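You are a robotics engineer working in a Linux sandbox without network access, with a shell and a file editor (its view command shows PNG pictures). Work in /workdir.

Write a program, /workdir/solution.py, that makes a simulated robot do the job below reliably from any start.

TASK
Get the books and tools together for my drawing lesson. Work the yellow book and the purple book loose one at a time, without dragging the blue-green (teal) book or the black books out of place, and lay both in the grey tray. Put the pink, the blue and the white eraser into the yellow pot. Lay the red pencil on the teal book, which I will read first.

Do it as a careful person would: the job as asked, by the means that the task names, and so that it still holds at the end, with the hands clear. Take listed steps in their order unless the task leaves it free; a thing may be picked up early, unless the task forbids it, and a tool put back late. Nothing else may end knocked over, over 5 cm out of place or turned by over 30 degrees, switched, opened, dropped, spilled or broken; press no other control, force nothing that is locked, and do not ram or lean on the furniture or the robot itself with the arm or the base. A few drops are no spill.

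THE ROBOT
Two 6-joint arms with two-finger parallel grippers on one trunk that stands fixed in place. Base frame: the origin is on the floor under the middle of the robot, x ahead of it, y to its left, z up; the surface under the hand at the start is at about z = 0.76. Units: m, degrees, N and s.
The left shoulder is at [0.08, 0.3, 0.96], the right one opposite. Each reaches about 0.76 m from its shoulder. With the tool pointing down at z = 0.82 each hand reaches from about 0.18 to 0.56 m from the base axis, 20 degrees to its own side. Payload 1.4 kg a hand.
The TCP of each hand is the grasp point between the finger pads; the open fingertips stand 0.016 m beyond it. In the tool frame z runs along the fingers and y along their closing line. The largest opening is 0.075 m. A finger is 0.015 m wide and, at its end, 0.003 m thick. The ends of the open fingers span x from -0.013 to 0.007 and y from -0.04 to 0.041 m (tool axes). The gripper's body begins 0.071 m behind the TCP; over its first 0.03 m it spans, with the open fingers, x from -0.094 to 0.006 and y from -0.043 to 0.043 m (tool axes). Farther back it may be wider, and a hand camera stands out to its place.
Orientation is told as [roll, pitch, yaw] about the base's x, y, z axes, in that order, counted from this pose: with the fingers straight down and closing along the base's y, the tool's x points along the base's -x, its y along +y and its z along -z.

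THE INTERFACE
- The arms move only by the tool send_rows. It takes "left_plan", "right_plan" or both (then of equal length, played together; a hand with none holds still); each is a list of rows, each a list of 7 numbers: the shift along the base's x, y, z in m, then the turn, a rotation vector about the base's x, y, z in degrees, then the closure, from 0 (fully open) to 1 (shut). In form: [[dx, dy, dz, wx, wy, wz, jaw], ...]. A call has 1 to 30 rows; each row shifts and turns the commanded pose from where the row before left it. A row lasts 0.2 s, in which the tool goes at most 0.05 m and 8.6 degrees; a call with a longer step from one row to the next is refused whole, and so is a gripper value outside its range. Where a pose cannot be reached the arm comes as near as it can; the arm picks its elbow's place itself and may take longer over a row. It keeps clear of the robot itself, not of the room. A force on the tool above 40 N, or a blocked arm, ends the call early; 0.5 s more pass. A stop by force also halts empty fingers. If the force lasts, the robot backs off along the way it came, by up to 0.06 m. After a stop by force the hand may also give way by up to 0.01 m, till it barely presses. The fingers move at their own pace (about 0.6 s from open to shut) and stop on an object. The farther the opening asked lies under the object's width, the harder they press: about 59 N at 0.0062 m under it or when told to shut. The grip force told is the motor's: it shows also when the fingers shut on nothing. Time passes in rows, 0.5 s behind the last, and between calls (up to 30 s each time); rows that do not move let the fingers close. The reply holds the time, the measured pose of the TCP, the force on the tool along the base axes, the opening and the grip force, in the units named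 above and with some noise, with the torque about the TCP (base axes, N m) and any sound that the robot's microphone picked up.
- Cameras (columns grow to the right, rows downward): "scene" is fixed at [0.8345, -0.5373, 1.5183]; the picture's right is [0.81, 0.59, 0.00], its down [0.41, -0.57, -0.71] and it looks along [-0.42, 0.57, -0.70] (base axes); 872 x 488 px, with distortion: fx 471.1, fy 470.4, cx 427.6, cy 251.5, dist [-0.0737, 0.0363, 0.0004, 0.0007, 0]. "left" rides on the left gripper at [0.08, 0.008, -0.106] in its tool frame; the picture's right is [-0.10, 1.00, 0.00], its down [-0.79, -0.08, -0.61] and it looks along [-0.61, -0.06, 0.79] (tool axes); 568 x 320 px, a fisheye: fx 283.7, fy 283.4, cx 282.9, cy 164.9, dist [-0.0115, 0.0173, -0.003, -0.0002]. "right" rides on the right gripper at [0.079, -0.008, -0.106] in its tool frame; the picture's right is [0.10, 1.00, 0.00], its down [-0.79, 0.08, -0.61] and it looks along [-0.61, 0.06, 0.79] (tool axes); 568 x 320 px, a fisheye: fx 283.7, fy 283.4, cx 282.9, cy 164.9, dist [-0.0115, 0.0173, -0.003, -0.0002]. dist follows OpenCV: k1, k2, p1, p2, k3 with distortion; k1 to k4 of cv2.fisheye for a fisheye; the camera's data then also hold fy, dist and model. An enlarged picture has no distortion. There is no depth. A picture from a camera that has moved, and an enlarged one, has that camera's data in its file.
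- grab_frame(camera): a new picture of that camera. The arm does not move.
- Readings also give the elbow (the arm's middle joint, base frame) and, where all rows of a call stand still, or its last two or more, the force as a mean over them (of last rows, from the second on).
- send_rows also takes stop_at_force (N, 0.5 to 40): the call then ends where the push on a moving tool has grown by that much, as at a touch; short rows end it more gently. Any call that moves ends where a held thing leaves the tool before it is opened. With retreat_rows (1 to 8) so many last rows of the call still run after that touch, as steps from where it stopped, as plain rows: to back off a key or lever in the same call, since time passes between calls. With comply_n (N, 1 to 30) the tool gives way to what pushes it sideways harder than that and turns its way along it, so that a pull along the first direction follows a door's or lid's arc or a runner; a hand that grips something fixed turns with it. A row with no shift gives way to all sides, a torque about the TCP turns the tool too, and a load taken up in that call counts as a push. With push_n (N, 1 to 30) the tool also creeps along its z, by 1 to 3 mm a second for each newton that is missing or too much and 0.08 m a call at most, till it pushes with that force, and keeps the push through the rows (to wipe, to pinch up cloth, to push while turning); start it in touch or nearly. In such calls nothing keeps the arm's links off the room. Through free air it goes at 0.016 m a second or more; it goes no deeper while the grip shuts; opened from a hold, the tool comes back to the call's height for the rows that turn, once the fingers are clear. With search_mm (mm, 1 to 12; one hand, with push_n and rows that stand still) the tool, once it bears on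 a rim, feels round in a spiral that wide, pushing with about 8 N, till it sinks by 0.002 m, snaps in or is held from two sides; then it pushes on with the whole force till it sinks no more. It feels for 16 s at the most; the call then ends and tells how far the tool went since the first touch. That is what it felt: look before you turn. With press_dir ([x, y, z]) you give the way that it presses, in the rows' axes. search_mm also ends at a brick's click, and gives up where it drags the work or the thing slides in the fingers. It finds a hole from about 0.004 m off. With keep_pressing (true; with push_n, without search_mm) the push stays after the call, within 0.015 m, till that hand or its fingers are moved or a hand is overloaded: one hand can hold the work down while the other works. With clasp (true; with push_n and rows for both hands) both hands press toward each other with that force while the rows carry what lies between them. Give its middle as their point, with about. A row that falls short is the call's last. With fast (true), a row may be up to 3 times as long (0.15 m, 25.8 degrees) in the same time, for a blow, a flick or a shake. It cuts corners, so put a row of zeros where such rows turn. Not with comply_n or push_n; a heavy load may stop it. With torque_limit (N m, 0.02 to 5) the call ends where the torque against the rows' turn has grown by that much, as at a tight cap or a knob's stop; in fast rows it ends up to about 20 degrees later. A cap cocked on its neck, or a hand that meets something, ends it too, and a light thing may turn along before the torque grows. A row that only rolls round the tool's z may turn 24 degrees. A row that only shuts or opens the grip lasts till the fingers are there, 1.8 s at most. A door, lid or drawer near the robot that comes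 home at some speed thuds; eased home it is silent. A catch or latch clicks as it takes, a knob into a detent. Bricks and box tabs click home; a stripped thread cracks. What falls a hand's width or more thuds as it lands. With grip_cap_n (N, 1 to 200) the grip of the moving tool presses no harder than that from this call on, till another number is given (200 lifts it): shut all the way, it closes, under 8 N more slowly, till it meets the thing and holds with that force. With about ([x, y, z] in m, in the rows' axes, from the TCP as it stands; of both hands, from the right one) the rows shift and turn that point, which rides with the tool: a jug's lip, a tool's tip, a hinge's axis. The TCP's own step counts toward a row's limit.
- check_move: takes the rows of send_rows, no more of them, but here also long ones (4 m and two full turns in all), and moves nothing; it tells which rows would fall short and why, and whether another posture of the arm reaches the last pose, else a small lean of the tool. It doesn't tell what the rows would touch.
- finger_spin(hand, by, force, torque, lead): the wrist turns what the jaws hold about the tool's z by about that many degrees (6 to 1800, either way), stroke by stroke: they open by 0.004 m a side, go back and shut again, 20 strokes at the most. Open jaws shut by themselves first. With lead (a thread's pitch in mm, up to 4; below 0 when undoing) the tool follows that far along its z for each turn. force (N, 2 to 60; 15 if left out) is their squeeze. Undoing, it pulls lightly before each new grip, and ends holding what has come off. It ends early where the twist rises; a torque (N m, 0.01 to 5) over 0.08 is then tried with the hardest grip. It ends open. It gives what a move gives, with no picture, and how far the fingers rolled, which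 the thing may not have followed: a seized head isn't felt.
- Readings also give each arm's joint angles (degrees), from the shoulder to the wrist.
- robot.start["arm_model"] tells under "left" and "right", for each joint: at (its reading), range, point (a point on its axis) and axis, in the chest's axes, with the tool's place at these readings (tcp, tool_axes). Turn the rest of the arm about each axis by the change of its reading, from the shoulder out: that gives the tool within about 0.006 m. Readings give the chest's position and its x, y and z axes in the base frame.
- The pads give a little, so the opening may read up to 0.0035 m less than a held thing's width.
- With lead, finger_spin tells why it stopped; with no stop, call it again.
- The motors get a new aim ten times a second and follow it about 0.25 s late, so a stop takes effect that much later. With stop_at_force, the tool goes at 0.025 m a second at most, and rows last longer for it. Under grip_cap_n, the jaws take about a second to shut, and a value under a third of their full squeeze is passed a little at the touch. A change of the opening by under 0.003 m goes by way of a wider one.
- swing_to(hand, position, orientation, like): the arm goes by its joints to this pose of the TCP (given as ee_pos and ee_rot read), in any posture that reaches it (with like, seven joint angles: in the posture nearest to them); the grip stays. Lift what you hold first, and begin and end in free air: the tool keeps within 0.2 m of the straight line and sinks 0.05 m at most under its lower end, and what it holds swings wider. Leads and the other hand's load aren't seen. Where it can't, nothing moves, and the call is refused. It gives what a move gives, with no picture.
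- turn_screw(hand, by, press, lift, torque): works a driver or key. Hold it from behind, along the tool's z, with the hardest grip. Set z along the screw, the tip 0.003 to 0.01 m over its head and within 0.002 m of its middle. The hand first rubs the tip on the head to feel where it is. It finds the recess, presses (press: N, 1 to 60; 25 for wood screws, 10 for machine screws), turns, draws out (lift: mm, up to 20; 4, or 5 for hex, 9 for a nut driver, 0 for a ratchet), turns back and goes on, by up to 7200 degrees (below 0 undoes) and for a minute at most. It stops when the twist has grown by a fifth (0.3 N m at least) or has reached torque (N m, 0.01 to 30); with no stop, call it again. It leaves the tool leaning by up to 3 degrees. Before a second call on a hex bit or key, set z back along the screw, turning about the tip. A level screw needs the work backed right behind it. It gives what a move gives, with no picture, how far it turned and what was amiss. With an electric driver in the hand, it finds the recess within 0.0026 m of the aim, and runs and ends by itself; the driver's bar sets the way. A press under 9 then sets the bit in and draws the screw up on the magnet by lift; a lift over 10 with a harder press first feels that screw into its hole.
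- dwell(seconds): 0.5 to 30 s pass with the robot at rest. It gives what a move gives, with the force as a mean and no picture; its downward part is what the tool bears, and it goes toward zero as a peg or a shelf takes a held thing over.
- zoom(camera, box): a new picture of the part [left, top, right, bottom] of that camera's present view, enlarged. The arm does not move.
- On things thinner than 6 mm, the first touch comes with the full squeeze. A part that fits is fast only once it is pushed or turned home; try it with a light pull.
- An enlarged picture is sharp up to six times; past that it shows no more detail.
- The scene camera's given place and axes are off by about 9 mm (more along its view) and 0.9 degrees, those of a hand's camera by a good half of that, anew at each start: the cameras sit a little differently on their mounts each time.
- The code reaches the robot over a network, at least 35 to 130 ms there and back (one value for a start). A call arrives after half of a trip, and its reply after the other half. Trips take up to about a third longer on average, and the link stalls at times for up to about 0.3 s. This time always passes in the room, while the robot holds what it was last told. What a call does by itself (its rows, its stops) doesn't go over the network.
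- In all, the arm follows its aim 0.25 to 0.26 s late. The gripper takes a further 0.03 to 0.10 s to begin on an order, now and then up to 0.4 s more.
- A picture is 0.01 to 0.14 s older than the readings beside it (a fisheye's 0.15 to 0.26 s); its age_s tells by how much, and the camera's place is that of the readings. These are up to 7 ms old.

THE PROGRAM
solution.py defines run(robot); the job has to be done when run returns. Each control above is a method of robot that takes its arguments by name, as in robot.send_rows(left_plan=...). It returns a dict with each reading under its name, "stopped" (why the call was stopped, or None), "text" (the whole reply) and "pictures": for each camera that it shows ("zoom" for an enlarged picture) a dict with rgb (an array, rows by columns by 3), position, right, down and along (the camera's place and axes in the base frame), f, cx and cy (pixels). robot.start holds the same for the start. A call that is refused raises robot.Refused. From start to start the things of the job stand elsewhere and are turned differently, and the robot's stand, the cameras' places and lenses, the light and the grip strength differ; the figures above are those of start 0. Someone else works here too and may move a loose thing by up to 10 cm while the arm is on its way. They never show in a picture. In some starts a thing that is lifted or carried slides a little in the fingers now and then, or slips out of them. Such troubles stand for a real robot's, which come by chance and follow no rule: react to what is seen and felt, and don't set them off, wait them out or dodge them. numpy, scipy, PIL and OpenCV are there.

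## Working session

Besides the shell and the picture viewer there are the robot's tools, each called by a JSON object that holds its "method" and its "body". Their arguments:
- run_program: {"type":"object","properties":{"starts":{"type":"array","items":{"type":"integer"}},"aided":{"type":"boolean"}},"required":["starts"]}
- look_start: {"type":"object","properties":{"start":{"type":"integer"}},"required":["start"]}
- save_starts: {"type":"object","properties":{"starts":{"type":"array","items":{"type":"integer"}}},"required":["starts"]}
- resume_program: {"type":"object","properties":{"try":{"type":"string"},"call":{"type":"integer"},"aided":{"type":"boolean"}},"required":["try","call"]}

Start 0 reads:
t: 0.0
left_ee_pos: [0.3952, 0.2985, 0.8902]
left_ee_rot: [-0.3, 0.3, -0.5]
left_contact_force: [-0.5, -0.9, 0.7]
left_ft_torque: [0.01, -0.05, -0.02]
left_grip_width: 0.075
left_grasp_force: 0.0
left_joint angles: [0.2, 26.3, 0.0, 92.7, 61.2, 89.7, -0.3]
left_elbow: [0.1968, 0.3001, 1.1969]
right_ee_pos: [0.397, -0.2993, 0.8825]
right_ee_rot: [-0.2, 0.0, 0.6]
right_contact_force: [0.2, 0.6, 0.0]
right_ft_torque: [0.0, -0.04, -0.02]
right_grip_width: 0.075
right_grasp_force: 0.2
right_joint angles: [0.3, 26.9, 0.0, 93.5, 59.6, 90.2, -0.3]
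right_elbow: [0.2001, -0.2991, 1.1949]
chest position: [0.0001, -0.0001, 0.96]
chest axes: [[1.0, 0.0, 0.0], [0.0, 1.0, 0.0], [0.0, 0.0, 1.0]]
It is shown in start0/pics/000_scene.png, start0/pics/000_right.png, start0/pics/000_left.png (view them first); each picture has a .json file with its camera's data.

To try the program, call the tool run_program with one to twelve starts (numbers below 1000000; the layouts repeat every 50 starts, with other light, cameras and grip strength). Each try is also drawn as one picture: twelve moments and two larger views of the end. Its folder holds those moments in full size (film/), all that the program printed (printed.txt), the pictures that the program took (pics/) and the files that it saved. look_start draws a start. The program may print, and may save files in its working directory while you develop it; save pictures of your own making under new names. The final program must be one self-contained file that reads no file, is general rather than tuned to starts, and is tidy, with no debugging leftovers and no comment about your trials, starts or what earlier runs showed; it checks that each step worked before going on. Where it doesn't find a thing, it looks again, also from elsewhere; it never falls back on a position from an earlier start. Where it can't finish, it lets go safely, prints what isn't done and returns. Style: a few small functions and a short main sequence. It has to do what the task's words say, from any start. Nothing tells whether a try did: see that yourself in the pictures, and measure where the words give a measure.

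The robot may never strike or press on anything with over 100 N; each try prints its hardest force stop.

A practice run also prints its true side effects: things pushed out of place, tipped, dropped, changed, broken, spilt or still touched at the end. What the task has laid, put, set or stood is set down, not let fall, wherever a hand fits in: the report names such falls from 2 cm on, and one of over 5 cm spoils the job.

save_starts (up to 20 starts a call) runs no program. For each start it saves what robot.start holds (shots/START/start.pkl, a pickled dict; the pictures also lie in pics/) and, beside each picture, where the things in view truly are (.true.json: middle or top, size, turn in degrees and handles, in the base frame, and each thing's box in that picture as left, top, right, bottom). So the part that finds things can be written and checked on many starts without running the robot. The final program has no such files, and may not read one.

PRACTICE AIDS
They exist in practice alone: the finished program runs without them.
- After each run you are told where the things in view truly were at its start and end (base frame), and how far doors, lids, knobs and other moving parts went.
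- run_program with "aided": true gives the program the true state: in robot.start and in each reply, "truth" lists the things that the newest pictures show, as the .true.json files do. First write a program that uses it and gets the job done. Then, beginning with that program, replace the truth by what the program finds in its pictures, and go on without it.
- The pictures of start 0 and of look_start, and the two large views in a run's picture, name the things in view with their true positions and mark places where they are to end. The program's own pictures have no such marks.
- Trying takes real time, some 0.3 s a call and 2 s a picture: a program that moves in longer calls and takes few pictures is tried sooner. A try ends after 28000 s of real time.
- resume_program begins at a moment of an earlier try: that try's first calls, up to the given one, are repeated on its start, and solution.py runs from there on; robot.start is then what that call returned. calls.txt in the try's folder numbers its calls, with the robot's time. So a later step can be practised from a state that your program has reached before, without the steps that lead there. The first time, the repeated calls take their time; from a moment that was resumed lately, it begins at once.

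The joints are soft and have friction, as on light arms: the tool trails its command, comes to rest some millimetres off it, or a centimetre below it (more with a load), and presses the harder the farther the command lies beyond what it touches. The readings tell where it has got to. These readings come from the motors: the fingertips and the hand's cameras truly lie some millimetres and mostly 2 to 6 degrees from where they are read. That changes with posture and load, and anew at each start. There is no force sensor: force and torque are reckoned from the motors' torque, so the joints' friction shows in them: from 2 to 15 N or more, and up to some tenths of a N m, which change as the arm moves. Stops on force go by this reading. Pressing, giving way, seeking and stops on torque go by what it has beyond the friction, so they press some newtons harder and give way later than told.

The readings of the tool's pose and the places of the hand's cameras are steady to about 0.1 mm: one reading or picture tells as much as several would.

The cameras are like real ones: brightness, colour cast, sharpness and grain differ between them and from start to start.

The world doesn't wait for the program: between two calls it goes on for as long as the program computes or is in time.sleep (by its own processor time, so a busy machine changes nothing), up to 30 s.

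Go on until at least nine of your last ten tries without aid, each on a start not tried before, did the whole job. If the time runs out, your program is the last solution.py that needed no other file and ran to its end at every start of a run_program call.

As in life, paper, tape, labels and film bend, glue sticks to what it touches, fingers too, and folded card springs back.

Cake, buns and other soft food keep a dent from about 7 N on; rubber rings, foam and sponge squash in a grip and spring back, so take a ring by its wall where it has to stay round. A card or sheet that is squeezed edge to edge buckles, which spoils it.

```bash
cd /workdir; ls -laR . | head -50; cat start0/pics/*.json; nproc; free -g; python3 -c "import cv2, scipy, numpy; print(cv2.__version__, scipy.__version__, numpy.__version__)"; pip list 2>/dev/null
```

```text
.:
total 16
drwxr-xr-x  4 agent agent 4096 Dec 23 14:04 .
drwxr-xr-x 22 root  root  4096 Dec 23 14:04 ..
drwxr-xr-x  2 agent agent 4096 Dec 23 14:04 pics
drwxr-xr-x  3 agent agent 4096 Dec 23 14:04 start0

./pics:
total 8
drwxr-xr-x 2 agent agent 4096 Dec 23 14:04 .
drwxr-xr-x 4 agent agent 4096 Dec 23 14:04 ..

./start0:
total 12
drwxr-xr-x 3 agent agent 4096 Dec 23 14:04 .
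drwxr-xr-x 4 agent agent 4096 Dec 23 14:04 ..
drwxr-xr-x 2 agent agent 4096 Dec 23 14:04 pics

./start0/pics:
total 1116
drwxr-xr-x 2 agent agent   4096 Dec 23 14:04 .
drwxr-xr-x 3 agent agent   4096 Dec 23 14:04 ..
-rw-r--r-- 1 agent agent    276 Jan  1  1970 000_left.json
-rw-r--r-- 1 agent agent 251223 Jan  1  1970 000_left.png
-rw-r--r-- 1 agent agent    275 Jan  1  1970 000_right.json
-rw-r--r-- 1 agent agent 267168 Jan  1  1970 000_right.png
-rw-r--r-- 1 agent agent    276 Jan  1  1970 000_scene.json
-rw-r--r-- 1 agent agent 596378 Jan  1  1970 000_scene.png
{"position": [0.3174, 0.3081, 0.9971], "right": [0.1058, 0.9944, -0.006], "down": [0.7895, -0.0803, 0.6084], "along": [0.6045, -0.0691, -0.7936], "f": 283.7, "cx": 282.9, "cy": 164.9, "fy": 283.4, "dist": [-0.0115, 0.0173, -0.003, -0.0002], "model": "fisheye", "age_s": 0.197}{"position": [0.3184, -0.3082, 0.9889], "right": [-0.1068, 0.9943, -0.005], "down": [0.787, 0.0877, 0.6107], "along": [0.6076, 0.0614, -0.7918], "f": 283.7, "cx": 282.9, "cy": 164.9, "fy": 283.4, "dist": [-0.0115, 0.0173, -0.003, -0.0002], "model": "fisheye", "age_s": 0.192}{"position": [0.8345, -0.5373, 1.5183], "right": [0.8081, 0.5891, 0.0], "down": [0.4146, -0.5687, -0.7104], "along": [-0.4185, 0.5741, -0.7038], "f": 471.1, "cx": 427.6, "cy": 251.5, "fy": 470.4, "dist": [-0.0737, 0.0363, 0.0004, 0.0007, 0], "model": "radial", "age_s": 0.025}2
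               total        used        free      shared  buff/cache   available
Mem:               3           0           3           0           0           3
Swap:              0           0           0
4.12.0 1.16.1 2.3.5
```

View /workdir/start0/pics/000_scene.png

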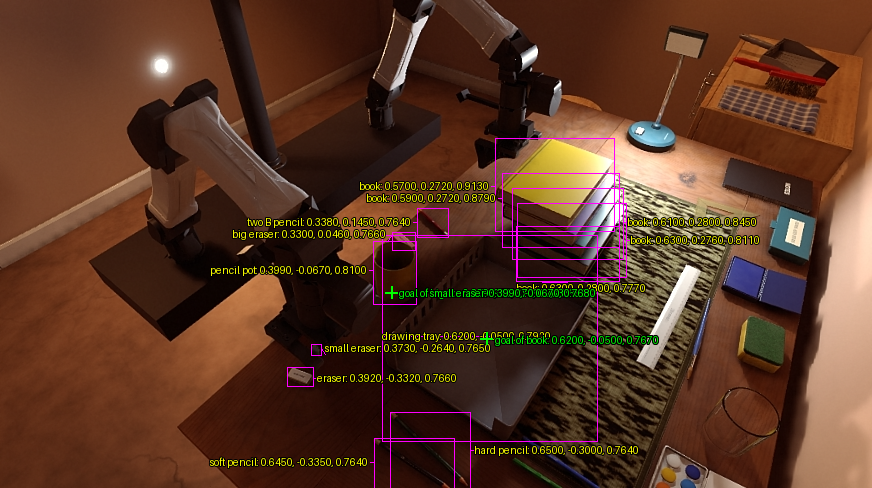

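View /workdir/start0/pics/000_right.png

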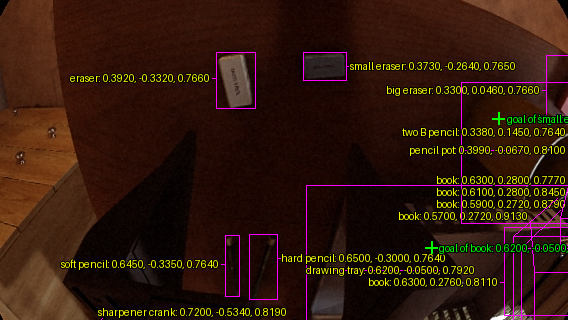

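View /workdir/start0/pics/000_left.png

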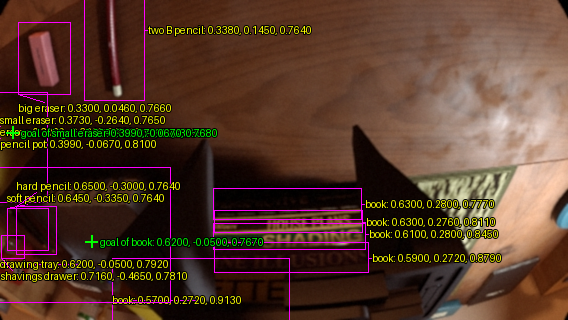

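{"method": "save_starts", "body": {"starts": [0,1,2,3,4,5,6,7,8,9,10,11,12,13,14,15,16,17,18,19]}}

```text
shots/0: start.pkl, pics/000_scene.true.json, pics/000_right.true.json, pics/000_left.true.json
shots/1: start.pkl, pics/000_scene.true.json, pics/000_right.true.json, pics/000_left.true.json
shots/2: start.pkl, pics/000_scene.true.json, pics/000_right.true.json, pics/000_left.true.json
shots/3: start.pkl, pics/000_scene.true.json, pics/000_right.true.json, pics/000_left.true.json
shots/4: start.pkl, pics/000_scene.true.json, pics/000_right.true.json, pics/000_left.true.json
shots/5: start.pkl, pics/000_scene.true.json, pics/000_right.true.json, pics/000_left.true.json
shots/6: start.pkl, pics/000_scene.true.json, pics/000_right.true.json, pics/000_left.true.json
shots/7: start.pkl, pics/000_scene.true.json, pics/000_right.true.json, pics/000_left.true.json
shots/8: start.pkl, pics/000_scene.true.json, pics/000_right.true.json, pics/000_left.true.json
shots/9: start.pkl, pics/000_scene.true.json, pics/000_right.true.json, pics/000_left.true.json
shots/10: start.pkl, pics/000_scene.true.json, pics/000_right.true.json, pics/000_left.true.json
shots/11: start.pkl, pics/000_scene.true.json, pics/000_right.true.json, pics/000_left.true.json
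shots/12: start.pkl, pics/000_scene.true.json, pics/000_right.true.json, pics/000_left.true.json
shots/13: start.pkl, pics/000_scene.true.json, pics/000_right.true.json, pics/000_left.true.json
shots/14: start.pkl, pics/000_scene.true.json, pics/000_right.true.json, pics/000_left.true.json
shots/15: start.pkl, pics/000_scene.true.json, pics/000_right.true.json, pics/000_left.true.json
shots/16: start.pkl, pics/000_scene.true.json, pics/000_right.true.json, pics/000_left.true.json
shots/17: start.pkl, pics/000_scene.true.json, pics/000_right.true.json, pics/000_left.true.json
shots/18: start.pkl, pics/000_scene.true.json, pics/000_right.true.json, pics/000_left.true.json
shots/19: start.pkl, pics/000_scene.true.json, pics/000_right.true.json, pics/000_left.true.json
```

{"method": "look_start", "body": {"start": 1}}

```text
t: 0.0
left_ee_pos: [0.3971, 0.2972, 0.8853]
left_ee_rot: [-0.4, 0.0, -0.5]
left_contact_force: [-0.6, -0.4, 0.0]
left_ft_torque: [0.01, 0.02, -0.01]
left_grip_width: 0.075
left_grasp_force: 0.0
left_joint angles: [0.3, 26.7, 0.0, 93.2, 60.1, 89.6, -0.2]
left_elbow: [0.1992, 0.299, 1.1961]
right_ee_pos: [0.3984, -0.2998, 0.8846]
right_ee_rot: [-0.4, -0.3, 0.5]
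right_contact_force: [0.0, 1.1, -0.3]
right_ft_torque: [0.01, -0.04, 0.01]
right_grip_width: 0.075
right_grasp_force: 0.1
right_joint angles: [0.3, 26.8, 0.0, 93.2, 59.7, 90.4, -0.3]
right_elbow: [0.199, -0.2992, 1.196]
chest position: [0.0001, -0.0, 0.9601]
chest axes: [[1.0, 0.0, 0.0], [0.0, 1.0, 0.0], [0.0, 0.0, 1.0]]
pictures: runs/002_start1/pics/000_scene.png, runs/002_start1/pics/000_right.png, runs/002_start1/pics/000_left.png
```

```bash
cd /workdir; ls shots/0 shots/0/pics; cat shots/0/pics/000_scene.true.json; python3 -c "
import pickle
d=pickle.load(open('shots/0/start.pkl','rb'))
for k,v in d.items():
    if k!='pictures': print(k, v)
for k,v in d['pictures'].items(): print(k, {a:(b if a!='rgb' else b.shape) for a,b in v.items()})
"
```

```text
shots/0:
pics
start.pkl

shots/0/pics:
000_left.json
000_left.png
000_left.true.json
000_right.json
000_right.png
000_right.true.json
000_scene.json
000_scene.png
000_scene.true.json
{"time_s": 0.0, "things": [{"name": "book", "centre": [0.57, 0.272, 0.913], "size": [0.034, 0.16, 0.236], "yaw": 5.0, "tilt": 90, "foot_top_z": [0.896, 0.93], "box": [495, 138, 614, 231]}, {"name": "drawing tray", "centre": [0.62, -0.05, 0.792], "size": [0.255, 0.345, 0.065], "yaw": 0.0, "tilt": 0, "foot_top_z": [0.76, 0.825], "box": [382, 235, 597, 441]}, {"name": "book", "centre": [0.59, 0.272, 0.879], "size": [0.034, 0.16, 0.236], "yaw": 5.0, "tilt": 90, "foot_top_z": [0.862, 0.896], "box": [502, 173, 619, 247]}, {"name": "big eraser", "centre": [0.33, 0.046, 0.766], "size": [0.06, 0.023, 0.013], "yaw": -16.0, "tilt": 0, "foot_top_z": [0.76, 0.773], "box": [392, 232, 415, 250]}, {"name": "pencil pot", "centre": [0.399, -0.067, 0.81], "size": [0.082, 0.082, 0.1], "yaw": 50.0, "tilt": 0, "foot_top_z": [0.76, 0.86], "box": [373, 241, 416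, 304]}, {"name": "eraser", "centre": [0.392, -0.332, 0.766], "size": [0.042, 0.02, 0.012], "yaw": 15.0, "tilt": 0, "foot_top_z": [0.76, 0.772], "box": [287, 367, 313, 386]}, {"name": "small eraser", "centre": [0.373, -0.264, 0.765], "size": [0.032, 0.018, 0.011], "yaw": 102.0, "tilt": 0, "foot_top_z": [0.76, 0.771], "box": [311, 344, 321, 355]}, {"name": "two B pencil", "centre": [0.338, 0.145, 0.764], "size": [0.122, 0.008, 0.007], "yaw": 162.0, "tilt": 0, "foot_top_z": [0.76, 0.767], "box": [417, 208, 448, 237]}, {"name": "book", "centre": [0.61, 0.28, 0.845], "size": [0.034, 0.16, 0.22], "yaw": 5.0, "tilt": 90, "foot_top_z": [0.828, 0.862], "box": [512, 188, 623, 259]}, {"name": "book", "centre": [0.63, 0.276, 0.811], "size": [0.034, 0.16, 0.228], "yaw": 5.0, "tilt": 90, "foot_top_z": [0.794, 0.828], "box": [517, 203, 626, 277]}, {"name": "book", "centre": [0.63, 0.28, 0.777], "size": [0.034, 0.16, 0.22], "yaw": 5.0, "tilt": 90, "foot_top_z": [0.76, 0.794], "box": [516, 226, 619, 281]}, {"name": "soft pencil", "centre": [0.645, -0.335, 0.764], "size": [0.148, 0.008, 0.007], "yaw": 3.0, "tilt": 0, "foot_top_z": [0.76, 0.767], "box": [374, 438, 454, 492]}, {"name": "hard pencil", "centre": [0.65, -0.3, 0.764], "size": [0.172, 0.008, 0.007], "yaw": -8.0, "tilt": 0, "foot_top_z": [0.76, 0.767], "box": [390, 412, 470, 488]}, {"name": "shavings drawer", "centre": [0.716, -0.465, 0.781], "handles": [[0.669, -0.464, 0.79]], "moves": "slides", "axis": [-1.0, 0.0, 0.0], "now": 0.0, "shut_open": [0.0, 0.05]}, {"name": "sharpener crank", "centre": [0.72, -0.534, 0.819], "handles": [[0.72, -0.547, 0.8]], "moves": "turns", "axis": [0.0, 1.0, 0.0], "pivot": [0.72, -0.507, 0.842], "now": 0.0, "shut_open": [0.0, 360.0]}]}stopped None
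text t: 0.0
left_ee_pos: [0.3952, 0.2985, 0.8902]
left_ee_rot: [-0.3, 0.3, -0.5]
left_contact_force: [-0.5, -0.9, 0.7]
left_ft_torque: [0.01, -0.05, -0.02]
left_grip_width: 0.075
left_grasp_force: 0.0
left_joint angles: [0.2, 26.3, 0.0, 92.7, 61.2, 89.7, -0.3]
left_elbow: [0.1968, 0.3001, 1.1969]
right_ee_pos: [0.397, -0.2993, 0.8825]
right_ee_rot: [-0.2, 0.0, 0.6]
right_contact_force: [0.2, 0.6, 0.0]
right_ft_torque: [0.0, -0.04, -0.02]
right_grip_width: 0.075
right_grasp_force: 0.2
right_joint angles: [0.3, 26.9, 0.0, 93.5, 59.6, 90.2, -0.3]
right_elbow: [0.2001, -0.2991, 1.1949]
chest position: [0.0001, -0.0001, 0.96]
chest axes: [[1.0, 0.0, 0.0], [0.0, 1.0, 0.0], [0.0, 0.0, 1.0]]
t 0.0
left_ee_pos [0.3952, 0.2985, 0.8902]
left_ee_rot [-0.3, 0.3, -0.5]
left_contact_force [-0.5, -0.9, 0.7]
left_ft_torque [0.01, -0.05, -0.02]
left_grip_width 0.075
left_grasp_force 0.0
left_joint angles [0.2, 26.3, 0.0, 92.7, 61.2, 89.7, -0.3]
left_elbow [0.1968, 0.3001, 1.1969]
right_ee_pos [0.397, -0.2993, 0.8825]
right_ee_rot [-0.2, 0.0, 0.6]
right_contact_force [0.2, 0.6, 0.0]
right_ft_torque [0.0, -0.04, -0.02]
right_grip_width 0.075
right_grasp_force 0.2
right_joint angles [0.3, 26.9, 0.0, 93.5, 59.6, 90.2, -0.3]
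right_elbow [0.2001, -0.2991, 1.1949]
chest position [0.0001, -0.0001, 0.96]
chest axes [[1.0, 0.0, 0.0], [0.0, 1.0, 0.0], [0.0, 0.0, 1.0]]
arm_model {'left': {'at': [0.15, 26.28, 0.0, 92.75, 61.23, 89.74, -0.3], 'range': [[-148.0, 173.0], [-88.0, 118.0], [0.0, 0.0], [2.0, 175.0], [-88.0, 88.0], [2.0, 178.0], [-118.0, 118.0]], 'point': [[0.06, 0.3, -0.0409], [0.08, 0.2999, 0.0], [0.08, 0.2999, 0.0], [0.1969, 0.2996, 0.2367], [0.4402, 0.299, 0.1703], [0.4794, 0.2989, 0.0961], [0.4397, 0.2988, 0.061]], 'axis': [[0.0, 0.0, -1.0], [0.0027, 1.0, 0.0], [0.0, 0.0, 0.0], [0.0027, 1.0, 0.0], [0.0027, 1.0, 0.0], [1.0, -0.0027, -0.0045], [0.0045, 0.0045, 1.0]], 'slides': [False, False, False, False, False, False, False], 'tcp': [0.3952, 0.2986, -0.0698], 'tool_axes': [[-1.0, 0.008, 0.0045], [0.0079, 1.0, -0.0045], [-0.0045, -0.0045, -1.0]]}, 'right': {'at': [0.29, 26.92, 0.0, 93.54, 59.57, 90.24, -0.28], 'range': [[-148.0, 173.0], [-88.0, 118.0], [0.0, 0.0], [2.0, 175.0], [-88.0, 88.0], [2.0, 178.0], [-118.0, 118.0]], 'point': [[0.06, -0.3, -0.0409], [0.08, -0.2999, 0.0], [0.08, -0.2999, 0.0], [0.1995, -0.2993, 0.2354], [0.4411, -0.298, 0.1629], [0.4806, -0.2979, 0.0889], [0.4411, -0.2982, 0.0536]], 'axis': [[0.0, 0.0, 1.0], [-0.0051, 1.0, 0.0], [0.0, 0.0, 0.0], [-0.0051, 1.0, 0.0], [-0.0051, 1.0, 0.0], [-1.0, -0.0051, 0.0005], [-0.0005, -0.0043, -1.0]], 'slides': [False, False, False, False, False, False, False], 'tcp': [0.397, -0.2992, -0.0774], 'tool_axes': [[-1.0, -0.01, 0.0005], [-0.01, 0.9999, -0.0043], [-0.0005, -0.0043, -1.0]]}}
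scene {'position': array([ 0.8345, -0.5373,  1.5183]), 'right': array([0.8081, 0.5891, 0.    ]), 'down': array([ 0.4146, -0.5687, -0.7104]), 'along': array([-0.4185,  0.5741, -0.7038]), 'f': 471.1, 'cx': 427.6, 'cy': 251.5, 'fy': 470.4, 'dist': array([-0.0737,  0.0363,  0.0004,  0.0007,  0.    ]), 'model': 'radial', 'age_s': 0.025, 'rgb': (488, 872, 3)}
right {'position': array([ 0.3184, -0.3082,  0.9889]), 'right': array([-0.1068,  0.9943, -0.005 ]), 'down': array([0.787 , 0.0877, 0.6107]), 'along': array([ 0.6076,  0.0614, -0.7918]), 'f': 283.7, 'cx': 282.9, 'cy': 164.9, 'fy': 283.4, 'dist': array([-0.0115,  0.0173, -0.003 , -0.0002]), 'model': 'fisheye', 'age_s': 0.192, 'rgb': (320, 568, 3)}
left {'position': array([0.3174, 0.3081, 0.9971]), 'right': array([ 0.1058,  0.9944, -0.006 ]), 'down': array([ 0.7895, -0.0803,  0.6084]), 'along': array([ 0.6045, -0.0691, -0.7936]), 'f': 283.7, 'cx': 282.9, 'cy': 164.9, 'fy': 283.4, 'dist': array([-0.0115,  0.0173, -0.003 , -0.0002]), 'model': 'fisheye', 'age_s': 0.197, 'rgb': (320, 568, 3)}
```

View /workdir/runs/002_start1/pics/000_scene.png

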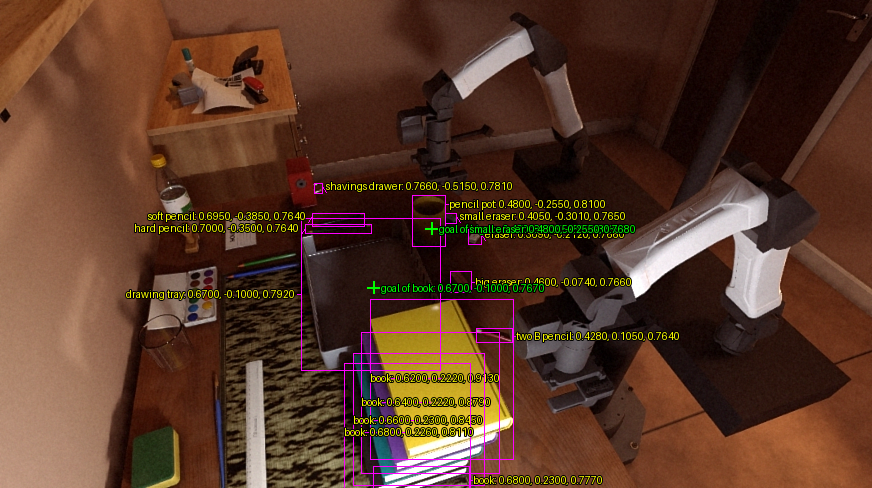

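```bash
cd /workdir; mkdir -p dev view; cat > dev/tab.py <<'E'
import json,pickle,sys,glob,numpy as np
ss=sorted(int(p.split('/')[-1]) for p in glob.glob('shots/*'))
for s in ss:
    d=pickle.load(open(f'shots/{s}/start.pkl','rb'))
    th={}
    for c in ['scene','left','right']:
        for t in json.load(open(f'shots/{s}/pics/000_{c}.true.json'))['things']:
            th[(t['name'],tuple(t['centre']))]=t
    print('==',s,'cam',d['pictures']['scene']['position'],d['pictures']['scene']['f'],d['pictures']['scene']['rgb'].shape,d['pictures']['left']['rgb'].shape,d['pictures']['left']['f'],d['left_ee_pos'],d['chest position'])
    print('  books',[(t['centre'],t['size'][2],t['yaw']) for k,t in sorted(th.items(),key=lambda x:-x[1]['centre'][2]) if k[0]=='book'])
    print('  ',[(k[0],t['centre'][:2],t.get('yaw')) for k,t in sorted(th.items()) if k[0] not in('book','shavings drawer','sharpener crank','soft pencil','hard pencil')])
E
python3 dev/tab.py
cat > dev/mont.py <<'E'
import sys,cv2,numpy as np
out=sys.argv[1]; cols=int(sys.argv[2]); sc=float(sys.argv[3])
ims=[cv2.imread(p) for p in sys.argv[4:]]
h,w=ims[0].shape[:2]
ims=[cv2.resize(i,(int(w*sc),int(h*sc)),interpolation=cv2.INTER_AREA if sc<1 else cv2.INTER_CUBIC) for i in ims]
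for i,p in zip(ims,sys.argv[4:]): cv2.putText(i,p[-32:],(3,12),0,0.4,(0,255,255),1)
while len(ims)%cols: ims.append(ims[0]*0)
cv2.imwrite(out,np.vstack([np.hstack(ims[i:i+cols]) for i in range(0,len(ims),cols)]))
E
python3 dev/mont.py view/m1.png 2 1 shots/{0,1,2,3,4,5}/pics/000_scene.png
```

```text
== 0 cam [ 0.8345 -0.5373  1.5183] 471.1 (488, 872, 3) (320, 568, 3) 283.7 [0.3952, 0.2985, 0.8902] [0.0001, -0.0001, 0.96]
  books [([0.57, 0.272, 0.913], 0.236, 5.0), ([0.59, 0.272, 0.879], 0.236, 5.0), ([0.61, 0.28, 0.845], 0.22, 5.0), ([0.63, 0.276, 0.811], 0.228, 5.0), ([0.63, 0.28, 0.777], 0.22, 5.0)]
   [('big eraser', [0.33, 0.046], -16.0), ('drawing tray', [0.62, -0.05], 0.0), ('eraser', [0.392, -0.332], 15.0), ('pencil pot', [0.399, -0.067], 50.0), ('small eraser', [0.373, -0.264], 102.0), ('two B pencil', [0.338, 0.145], 162.0)]
== 1 cam [0.7661 0.6133 1.5666] 463.3 (488, 872, 3) (320, 568, 3) 283.7 [0.3971, 0.2972, 0.8853] [0.0001, -0.0, 0.9601]
  books [([0.62, 0.222, 0.913], 0.236, 5.0), ([0.64, 0.222, 0.879], 0.236, 5.0), ([0.66, 0.23, 0.845], 0.22, 5.0), ([0.68, 0.226, 0.811], 0.228, 5.0), ([0.68, 0.23, 0.777], 0.22, 5.0)]
   [('big eraser', [0.46, -0.074], 101.0), ('drawing tray', [0.67, -0.1], 0.0), ('eraser', [0.369, -0.212], 44.0), ('pencil pot', [0.48, -0.255], -3.0), ('small eraser', [0.405, -0.301], 123.0), ('two B pencil', [0.428, 0.105], 142.0)]
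== 2 cam [ 0.9932 -0.8275  1.2109] 561.8 (488, 872, 3) (320, 568, 3) 283.7 [0.3971, 0.2997, 0.8852] [-0.0, -0.0, 0.96]
  books [([0.62, 0.172, 0.913], 0.236, 5.0), ([0.64, 0.172, 0.879], 0.236, 5.0), ([0.66, 0.18, 0.845], 0.22, 5.0), ([0.68, 0.176, 0.811], 0.228, 5.0), ([0.68, 0.18, 0.777], 0.22, 5.0)]
   [('big eraser', [0.454, -0.039], 112.0), ('drawing tray', [0.724, -0.122], -86.0), ('eraser', [0.47, -0.274], -170.0), ('pencil pot', [0.419, -0.189], -161.0), ('small eraser', [0.403, -0.395], 84.0), ('two B pencil', [0.37, 0.039], -55.0)]
== 3 cam [-0.3514 -0.7732  1.5845] 619.6 (488, 872, 3) (320, 568, 3) 283.7 [0.397, 0.2996, 0.8846] [-0.0, 0.0001, 0.9599]
  books [([0.57, 0.222, 0.913], 0.236, 5.0), ([0.59, 0.222, 0.879], 0.236, 5.0), ([0.61, 0.23, 0.845], 0.22, 5.0), ([0.63, 0.226, 0.811], 0.228, 5.0), ([0.63, 0.23, 0.777], 0.22, 5.0)]
   [('big eraser', [0.344, 0.03], -171.0), ('drawing tray', [0.62, -0.1], 0.0), ('eraser', [0.397, -0.253], -133.0), ('eraser drawer', [0.497, -0.257], None), ('instrument drawer', [0.497, 0.15], None), ('pencil drawer', [0.497, 0.557], None), ('pencil pot', [0.439, -0.168], 180.0), ('small eraser', [0.327, -0.169], -135.0), ('two B pencil', [0.332, 0.106], -149.0)]
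== 4 cam [ 0.8751 -0.4946  1.6448] 430.7 (488, 872, 3) (320, 568, 3) 283.7 [0.3924, 0.2993, 0.8911] [-0.0, -0.0001, 0.96]
  books [([0.62, 0.172, 0.913], 0.236, 5.0), ([0.64, 0.172, 0.879], 0.236, 5.0), ([0.66, 0.18, 0.845], 0.22, 5.0), ([0.68, 0.176, 0.811], 0.228, 5.0), ([0.68, 0.18, 0.777], 0.22, 5.0)]
   [('big eraser', [0.502, 0.075], -58.0), ('drawing tray', [0.65, -0.175], 179.0), ('eraser', [0.517, -0.427], -177.0), ('pencil pot', [0.431, -0.199], 142.0), ('small eraser', [0.426, -0.438], -29.0), ('two B pencil', [0.402, -0.072], 19.0)]
== 5 cam [ 0.9935 -0.601   1.2966] 501.3 (488, 872, 3) (320, 568, 3) 283.7 [0.3982, 0.3004, 0.8852] [0.0002, -0.0, 0.96]
  books [([0.57, 0.222, 0.913], 0.236, 5.0), ([0.59, 0.222, 0.879], 0.236, 5.0), ([0.61, 0.23, 0.845], 0.22, 5.0), ([0.63, 0.226, 0.811], 0.228, 5.0), ([0.63, 0.23, 0.777], 0.22, 5.0)]
   [('big eraser', [0.401, 0.081], -119.0), ('drawing tray', [0.62, -0.1], 0.0), ('eraser', [0.4, -0.285], 59.0), ('pencil pot', [0.42, -0.198], -105.0), ('small eraser', [0.31, -0.244], -22.0), ('two B pencil', [0.32, -0.045], 72.0)]
== 6 cam [0.8036 0.3707 1.6928] 484.9 (488, 872, 3) (320, 568, 3) 283.7 [0.3981, 0.3033, 0.8861] [0.0001, -0.0001, 0.96]
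  books [([0.57, 0.222, 0.913], 0.236, 5.0), ([0.59, 0.222, 0.879], 0.236, 5.0), ([0.61, 0.23, 0.845], 0.22, 5.0), ([0.63, 0.226, 0.811], 0.228, 5.0), ([0.63, 0.23, 0.777], 0.22, 5.0)]
   [('big eraser', [0.424, -0.049], 116.0), ('drawing tray', [0.62, -0.1], 0.0), ('eraser', [0.429, -0.321], -46.0), ('pencil pot', [0.418, -0.148], -16.0), ('small eraser', [0.313, -0.294], 120.0), ('two B pencil', [0.355, 0.042], 140.0)]
== 7 cam [ 0.9124 -0.5055  1.5857] 436.3 (488, 872, 3) (320, 568, 3) 283.7 [0.3062, 0.3, 0.8842] [-0.0001, -0.0, 0.9601]
  books [([0.52, 0.172, 0.913], 0.236, 5.0), ([0.54, 0.172, 0.879], 0.236, 5.0), ([0.56, 0.18, 0.845], 0.22, 5.0), ([0.58, 0.176, 0.811], 0.228, 5.0), ([0.58, 0.18, 0.777], 0.22, 5.0)]
   [('big eraser', [0.312, 0.049], -171.0), ('colour pencil', [0.79, -0.335], 1.0), ('colour pencil', [0.8, -0.3], -2.0), ('drawing tray', [0.613, -0.14], -87.0), ('eraser', [0.336, -0.431], 85.0), ('pencil pot', [0.352, -0.149], 175.0), ('small eraser', [0.411, -0.328], 19.0), ('two B pencil', [0.252, -0.019], -92.0)]
== 8 cam [0.997  0.6999 1.8627] 619.6 (488, 872, 3) (320, 568, 3) 283.7 [0.3966, 0.2991, 0.8849] [-0.0001, -0.0001, 0.96]
  books [([0.62, 0.222, 0.913], 0.236, 5.0), ([0.64, 0.222, 0.879], 0.236, 5.0), ([0.66, 0.23, 0.845], 0.22, 5.0), ([0.68, 0.226, 0.811], 0.228, 5.0), ([0.68, 0.23, 0.777], 0.22, 5.0)]
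   [('big eraser', [0.459, -0.022], -31.0), ('drawing tray', [0.714, -0.07], -87.0), ('eraser', [0.45, -0.37], 101.0), ('pencil pot', [0.421, -0.154], -30.0), ('small eraser', [0.393, -0.291], -128.0), ('two B pencil', [0.37, 0.025], 51.0)]
== 9 cam [ 1.0105 -0.5537  1.4463] 522.0 (488, 872, 3) (320, 568, 3) 283.7 [0.3984, 0.3021, 0.885] [-0.0001, -0.0, 0.96]
  books [([0.57, 0.272, 0.913], 0.236, 5.0), ([0.59, 0.272, 0.879], 0.236, 5.0), ([0.61, 0.28, 0.845], 0.22, 5.0), ([0.63, 0.276, 0.811], 0.228, 5.0), ([0.63, 0.28, 0.777], 0.22, 5.0)]
   [('big eraser', [0.448, 0.115], -59.0), ('drawing tray', [0.62, -0.05], 0.0), ('eraser', [0.462, -0.297], 101.0), ('pencil pot', [0.432, -0.162], 82.0), ('small eraser', [0.334, -0.367], 151.0), ('two B pencil', [0.332, 0.03], -146.0)]
== 10 cam [ 1.0006 -0.5542  1.279 ] 507.9 (488, 872, 3) (320, 568, 3) 283.7 [0.3977, 0.3004, 0.8852] [0.0, 0.0001, 0.9601]
  books [([0.57, 0.272, 0.913], 0.236, 5.0), ([0.59, 0.272, 0.879], 0.236, 5.0), ([0.61, 0.28, 0.845], 0.22, 5.0), ([0.63, 0.276, 0.811], 0.228, 5.0), ([0.63, 0.28, 0.777], 0.22, 5.0)]
   [('big eraser', [0.426, -0.048], 174.0), ('drawing tray', [0.62, -0.05], 0.0), ('eraser', [0.463, -0.293], -145.0), ('pencil pot', [0.429, -0.176], -175.0), ('small eraser', [0.344, -0.164], -110.0), ('two B pencil', [0.385, 0.078], -115.0)]
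== 11 cam [ 0.9644 -0.5355  1.4439] 471.1 (488, 872, 3) (320, 568, 3) 283.7 [0.3999, 0.2997, 0.8857] [-0.0, -0.0002, 0.96]
  books [([0.62, 0.272, 0.913], 0.236, 5.0), ([0.64, 0.272, 0.879], 0.236, 5.0), ([0.66, 0.28, 0.845], 0.22, 5.0), ([0.68, 0.276, 0.811], 0.228, 5.0), ([0.68, 0.28, 0.777], 0.22, 5.0)]
   [('big eraser', [0.373, 0.037], -4.0), ('drawing tray', [0.67, -0.05], 0.0), ('eraser', [0.491, -0.151], 18.0), ('pencil pot', [0.393, -0.147], -177.0), ('small eraser', [0.433, -0.288], 157.0), ('two B pencil', [0.468, 0.164], 51.0)]
== 12 cam [0.3284 0.7516 1.7065] 546.6 (488, 872, 3) (320, 568, 3) 283.7 [0.3237, 0.5405, 0.8951] [-0.0001, 0.0001, 0.96]
  books [([0.57, 0.272, 0.913], 0.236, 5.0), ([0.59, 0.272, 0.879], 0.236, 5.0), ([0.61, 0.28, 0.845], 0.22, 5.0), ([0.63, 0.276, 0.811], 0.228, 5.0), ([0.63, 0.28, 0.777], 0.22, 5.0)]
   [('big eraser', [0.431, -0.056], 99.0), ('drawing tray', [0.62, -0.05], 0.0), ('eraser', [0.36, -0.29], 83.0), ('lamp switch', [0.618, 0.807], None), ('pencil pot', [0.402, -0.193], 73.0), ('small eraser', [0.306, -0.291], -119.0), ('two B pencil', [0.431, 0.159], -65.0)]
== 13 cam [ 0.2023 -0.9908  1.6968] 619.6 (488, 872, 3) (320, 568, 3) 283.7 [0.3982, 0.2969, 0.8862] [-0.0001, 0.0002, 0.9601]
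  books [([0.57, 0.272, 0.913], 0.236, 5.0), ([0.59, 0.272, 0.879], 0.236, 5.0), ([0.61, 0.28, 0.845], 0.22, 5.0), ([0.63, 0.276, 0.811], 0.228, 5.0), ([0.63, 0.28, 0.777], 0.22, 5.0)]
   [('big eraser', [0.317, 0.016], 115.0), ('drawing tray', [0.62, -0.05], 0.0), ('eraser', [0.561, -0.258], 3.0), ('pencil pot', [0.422, -0.186], -95.0), ('small eraser', [0.308, -0.294], -16.0), ('two B pencil', [0.399, 0.052], -94.0)]
== 14 cam [ 0.9541 -0.5745  1.3972] 475.5 (488, 872, 3) (320, 568, 3) 283.7 [0.3984, 0.2976, 0.8854] [-0.0001, -0.0001, 0.96]
  books [([0.57, 0.222, 0.913], 0.236, 5.0), ([0.59, 0.222, 0.879], 0.236, 5.0), ([0.61, 0.23, 0.845], 0.22, 5.0), ([0.63, 0.226, 0.811], 0.228, 5.0), ([0.63, 0.23, 0.777], 0.22, 5.0)]
   [('big eraser', [0.414, -0.082], -79.0), ('drawing tray', [0.615, -0.095], 2.0), ('eraser', [0.492, -0.343], 82.0), ('pencil pot', [0.366, -0.184], -97.0), ('small eraser', [0.431, -0.343], 59.0), ('two B pencil', [0.348, 0.071], 50.0)]
== 15 cam [ 0.9525 -0.7166  1.2278] 506.7 (488, 872, 3) (320, 568, 3) 283.7 [0.3976, 0.2997, 0.8868] [-0.0001, -0.0002, 0.96]
  books [([0.57, 0.172, 0.913], 0.236, 5.0), ([0.59, 0.172, 0.879], 0.236, 5.0), ([0.61, 0.18, 0.845], 0.22, 5.0), ([0.63, 0.176, 0.811], 0.228, 5.0), ([0.63, 0.18, 0.777], 0.22, 5.0)]
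   [('big eraser', [0.312, -0.101], 77.0), ('drawing tray', [0.62, -0.15], 0.0), ('eraser', [0.38, -0.371], 46.0), ('pencil pot', [0.36, -0.236], 7.0), ('small eraser', [0.465, -0.393], -30.0), ('two B pencil', [0.353, 0.08], 27.0)]
== 16 cam [ 1.0122 -0.5456  1.4461] 475.3 (488, 872, 3) (320, 568, 3) 283.7 [0.3988, 0.2993, 0.8858] [0.0002, 0.0001, 0.9601]
  books [([0.57, 0.172, 0.913], 0.236, 5.0), ([0.59, 0.172, 0.879], 0.236, 5.0), ([0.61, 0.18, 0.845], 0.22, 5.0), ([0.63, 0.176, 0.811], 0.228, 5.0), ([0.63, 0.18, 0.777], 0.22, 5.0)]
   [('big eraser', [0.43, 0.057], 117.0), ('drawing tray', [0.62, -0.15], 0.0), ('eraser', [0.37, -0.4], 161.0), ('pencil pot', [0.418, -0.199], 9.0), ('small eraser', [0.44, -0.431], 132.0), ('two B pencil', [0.337, -0.101], -149.0)]
== 17 cam [ 0.934  -0.4645  1.516 ] 465.6 (488, 872, 3) (320, 568, 3) 283.7 [0.4001, 0.3013, 0.8948] [-0.0, -0.0002, 0.96]
  books [([0.57, 0.272, 0.913], 0.236, 5.0), ([0.59, 0.272, 0.879], 0.236, 5.0), ([0.61, 0.28, 0.845], 0.22, 5.0), ([0.63, 0.276, 0.811], 0.228, 5.0), ([0.63, 0.28, 0.777], 0.22, 5.0)]
   [('big eraser', [0.446, 0.124], -174.0), ('drawing tray', [0.62, -0.05], 0.0), ('eraser', [0.305, -0.15], -179.0), ('pencil pot', [0.397, -0.099], -65.0), ('small eraser', [0.426, -0.288], -64.0), ('two B pencil', [0.365, 0.081], 69.0)]
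== 18 cam [ 0.9505 -0.6142  1.2532] 502.1 (488, 872, 3) (320, 568, 3) 283.7 [0.3068, 0.2977, 0.8861] [-0.0, 0.0, 0.96]
  books [([0.52, 0.222, 0.913], 0.236, 5.0), ([0.54, 0.222, 0.879], 0.236, 5.0), ([0.56, 0.23, 0.845], 0.22, 5.0), ([0.58, 0.226, 0.811], 0.228, 5.0), ([0.58, 0.23, 0.777], 0.22, 5.0)]
   [('big eraser', [0.376, 0.003], -111.0), ('colour pencil', [0.79, -0.285], 1.0), ('drawing tray', [0.57, -0.1], 0.0), ('eraser', [0.401, -0.28], 37.0), ('pencil pot', [0.358, -0.136], -77.0), ('small eraser', [0.269, -0.267], -174.0), ('two B pencil', [0.304, 0.068], -113.0)]
== 19 cam [ 0.9165 -0.5418  1.55  ] 468.9 (488, 872, 3) (320, 568, 3) 283.7 [0.3984, 0.3009, 0.8857] [-0.0, 0.0001, 0.9601]
  books [([0.57, 0.222, 0.913], 0.236, 5.0), ([0.59, 0.222, 0.879], 0.236, 5.0), ([0.61, 0.23, 0.845], 0.22, 5.0), ([0.63, 0.226, 0.811], 0.228, 5.0), ([0.63, 0.23, 0.777], 0.22, 5.0)]
   [('big eraser', [0.442, 0.112], -139.0), ('drawing tray', [0.62, -0.1], 0.0), ('eraser', [0.316, -0.298], -82.0), ('pencil pot', [0.411, -0.142], -81.0), ('small eraser', [0.372, -0.391], 100.0), ('two B pencil', [0.336, -0.069], -87.0)]
```

View /workdir/view/m1.png

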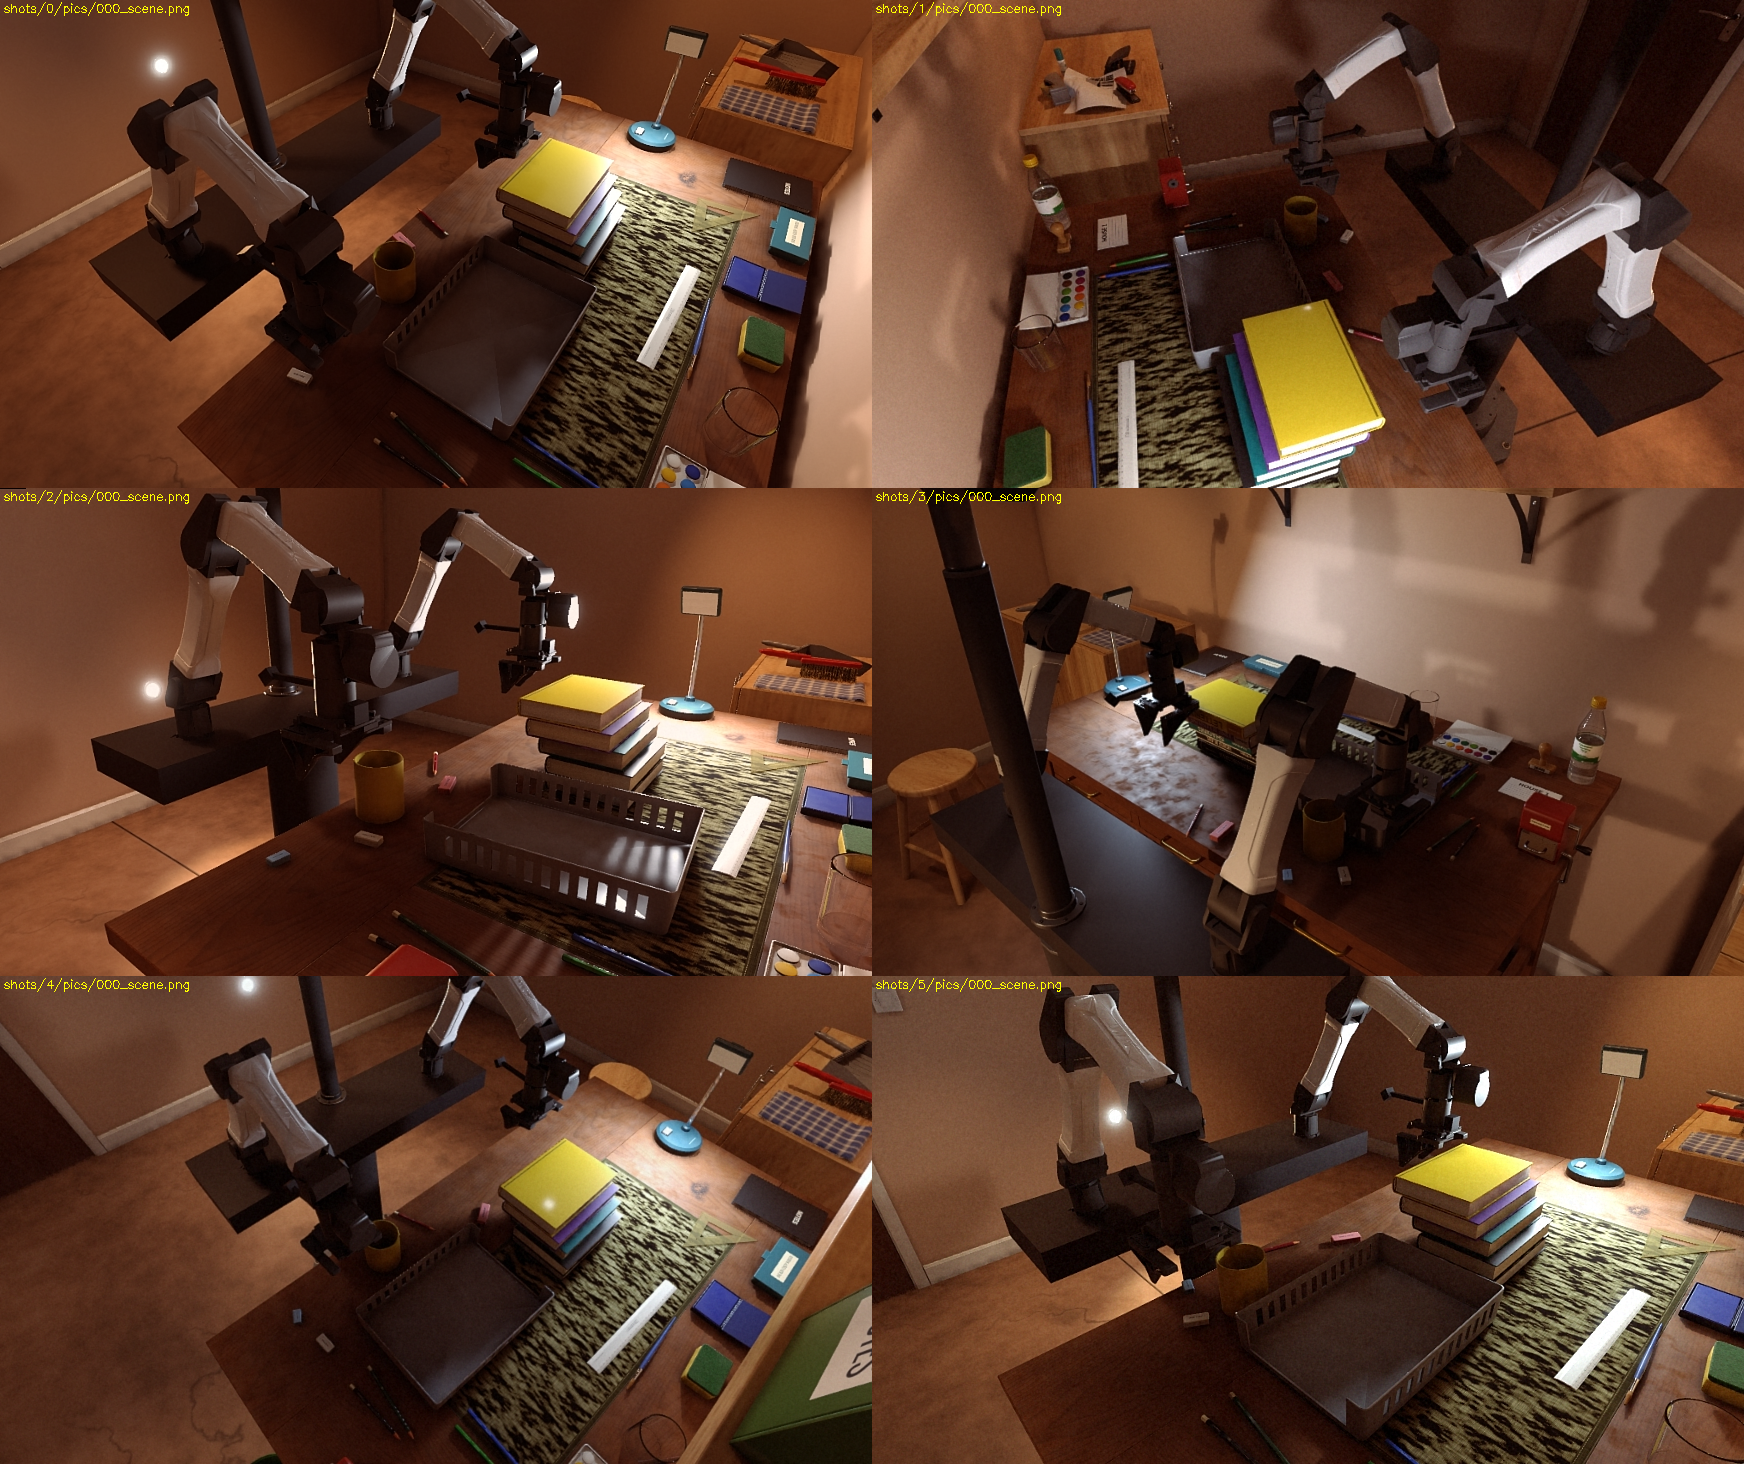

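{"method": "save_starts", "body": {"starts": [20,21,22,23,24,25,26,27,28,29,30,31,32,33,34,35,36,37,38,39]}}

```text
shots/20: start.pkl, pics/000_scene.true.json, pics/000_right.true.json, pics/000_left.true.json
shots/21: start.pkl, pics/000_scene.true.json, pics/000_right.true.json, pics/000_left.true.json
shots/22: start.pkl, pics/000_scene.true.json, pics/000_right.true.json, pics/000_left.true.json
shots/23: start.pkl, pics/000_scene.true.json, pics/000_right.true.json, pics/000_left.true.json
shots/24: start.pkl, pics/000_scene.true.json, pics/000_right.true.json, pics/000_left.true.json
shots/25: start.pkl, pics/000_scene.true.json, pics/000_right.true.json, pics/000_left.true.json
shots/26: start.pkl, pics/000_scene.true.json, pics/000_right.true.json, pics/000_left.true.json
shots/27: start.pkl, pics/000_scene.true.json, pics/000_right.true.json, pics/000_left.true.json
shots/28: start.pkl, pics/000_scene.true.json, pics/000_right.true.json, pics/000_left.true.json
shots/29: start.pkl, pics/000_scene.true.json, pics/000_right.true.json, pics/000_left.true.json
shots/30: start.pkl, pics/000_scene.true.json, pics/000_right.true.json, pics/000_left.true.json
shots/31: start.pkl, pics/000_scene.true.json, pics/000_right.true.json, pics/000_left.true.json
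shots/32: start.pkl, pics/000_scene.true.json, pics/000_right.true.json, pics/000_left.true.json
shots/33: start.pkl, pics/000_scene.true.json, pics/000_right.true.json, pics/000_left.true.json
shots/34: start.pkl, pics/000_scene.true.json, pics/000_right.true.json, pics/000_left.true.json
shots/35: start.pkl, pics/000_scene.true.json, pics/000_right.true.json, pics/000_left.true.json
shots/36: start.pkl, pics/000_scene.true.json, pics/000_right.true.json, pics/000_left.true.json
shots/37: start.pkl, pics/000_scene.true.json, pics/000_right.true.json, pics/000_left.true.json
shots/38: start.pkl, pics/000_scene.true.json, pics/000_right.true.json, pics/000_left.true.json
shots/39: start.pkl, pics/000_scene.true.json, pics/000_right.true.json, pics/000_left.true.json
```

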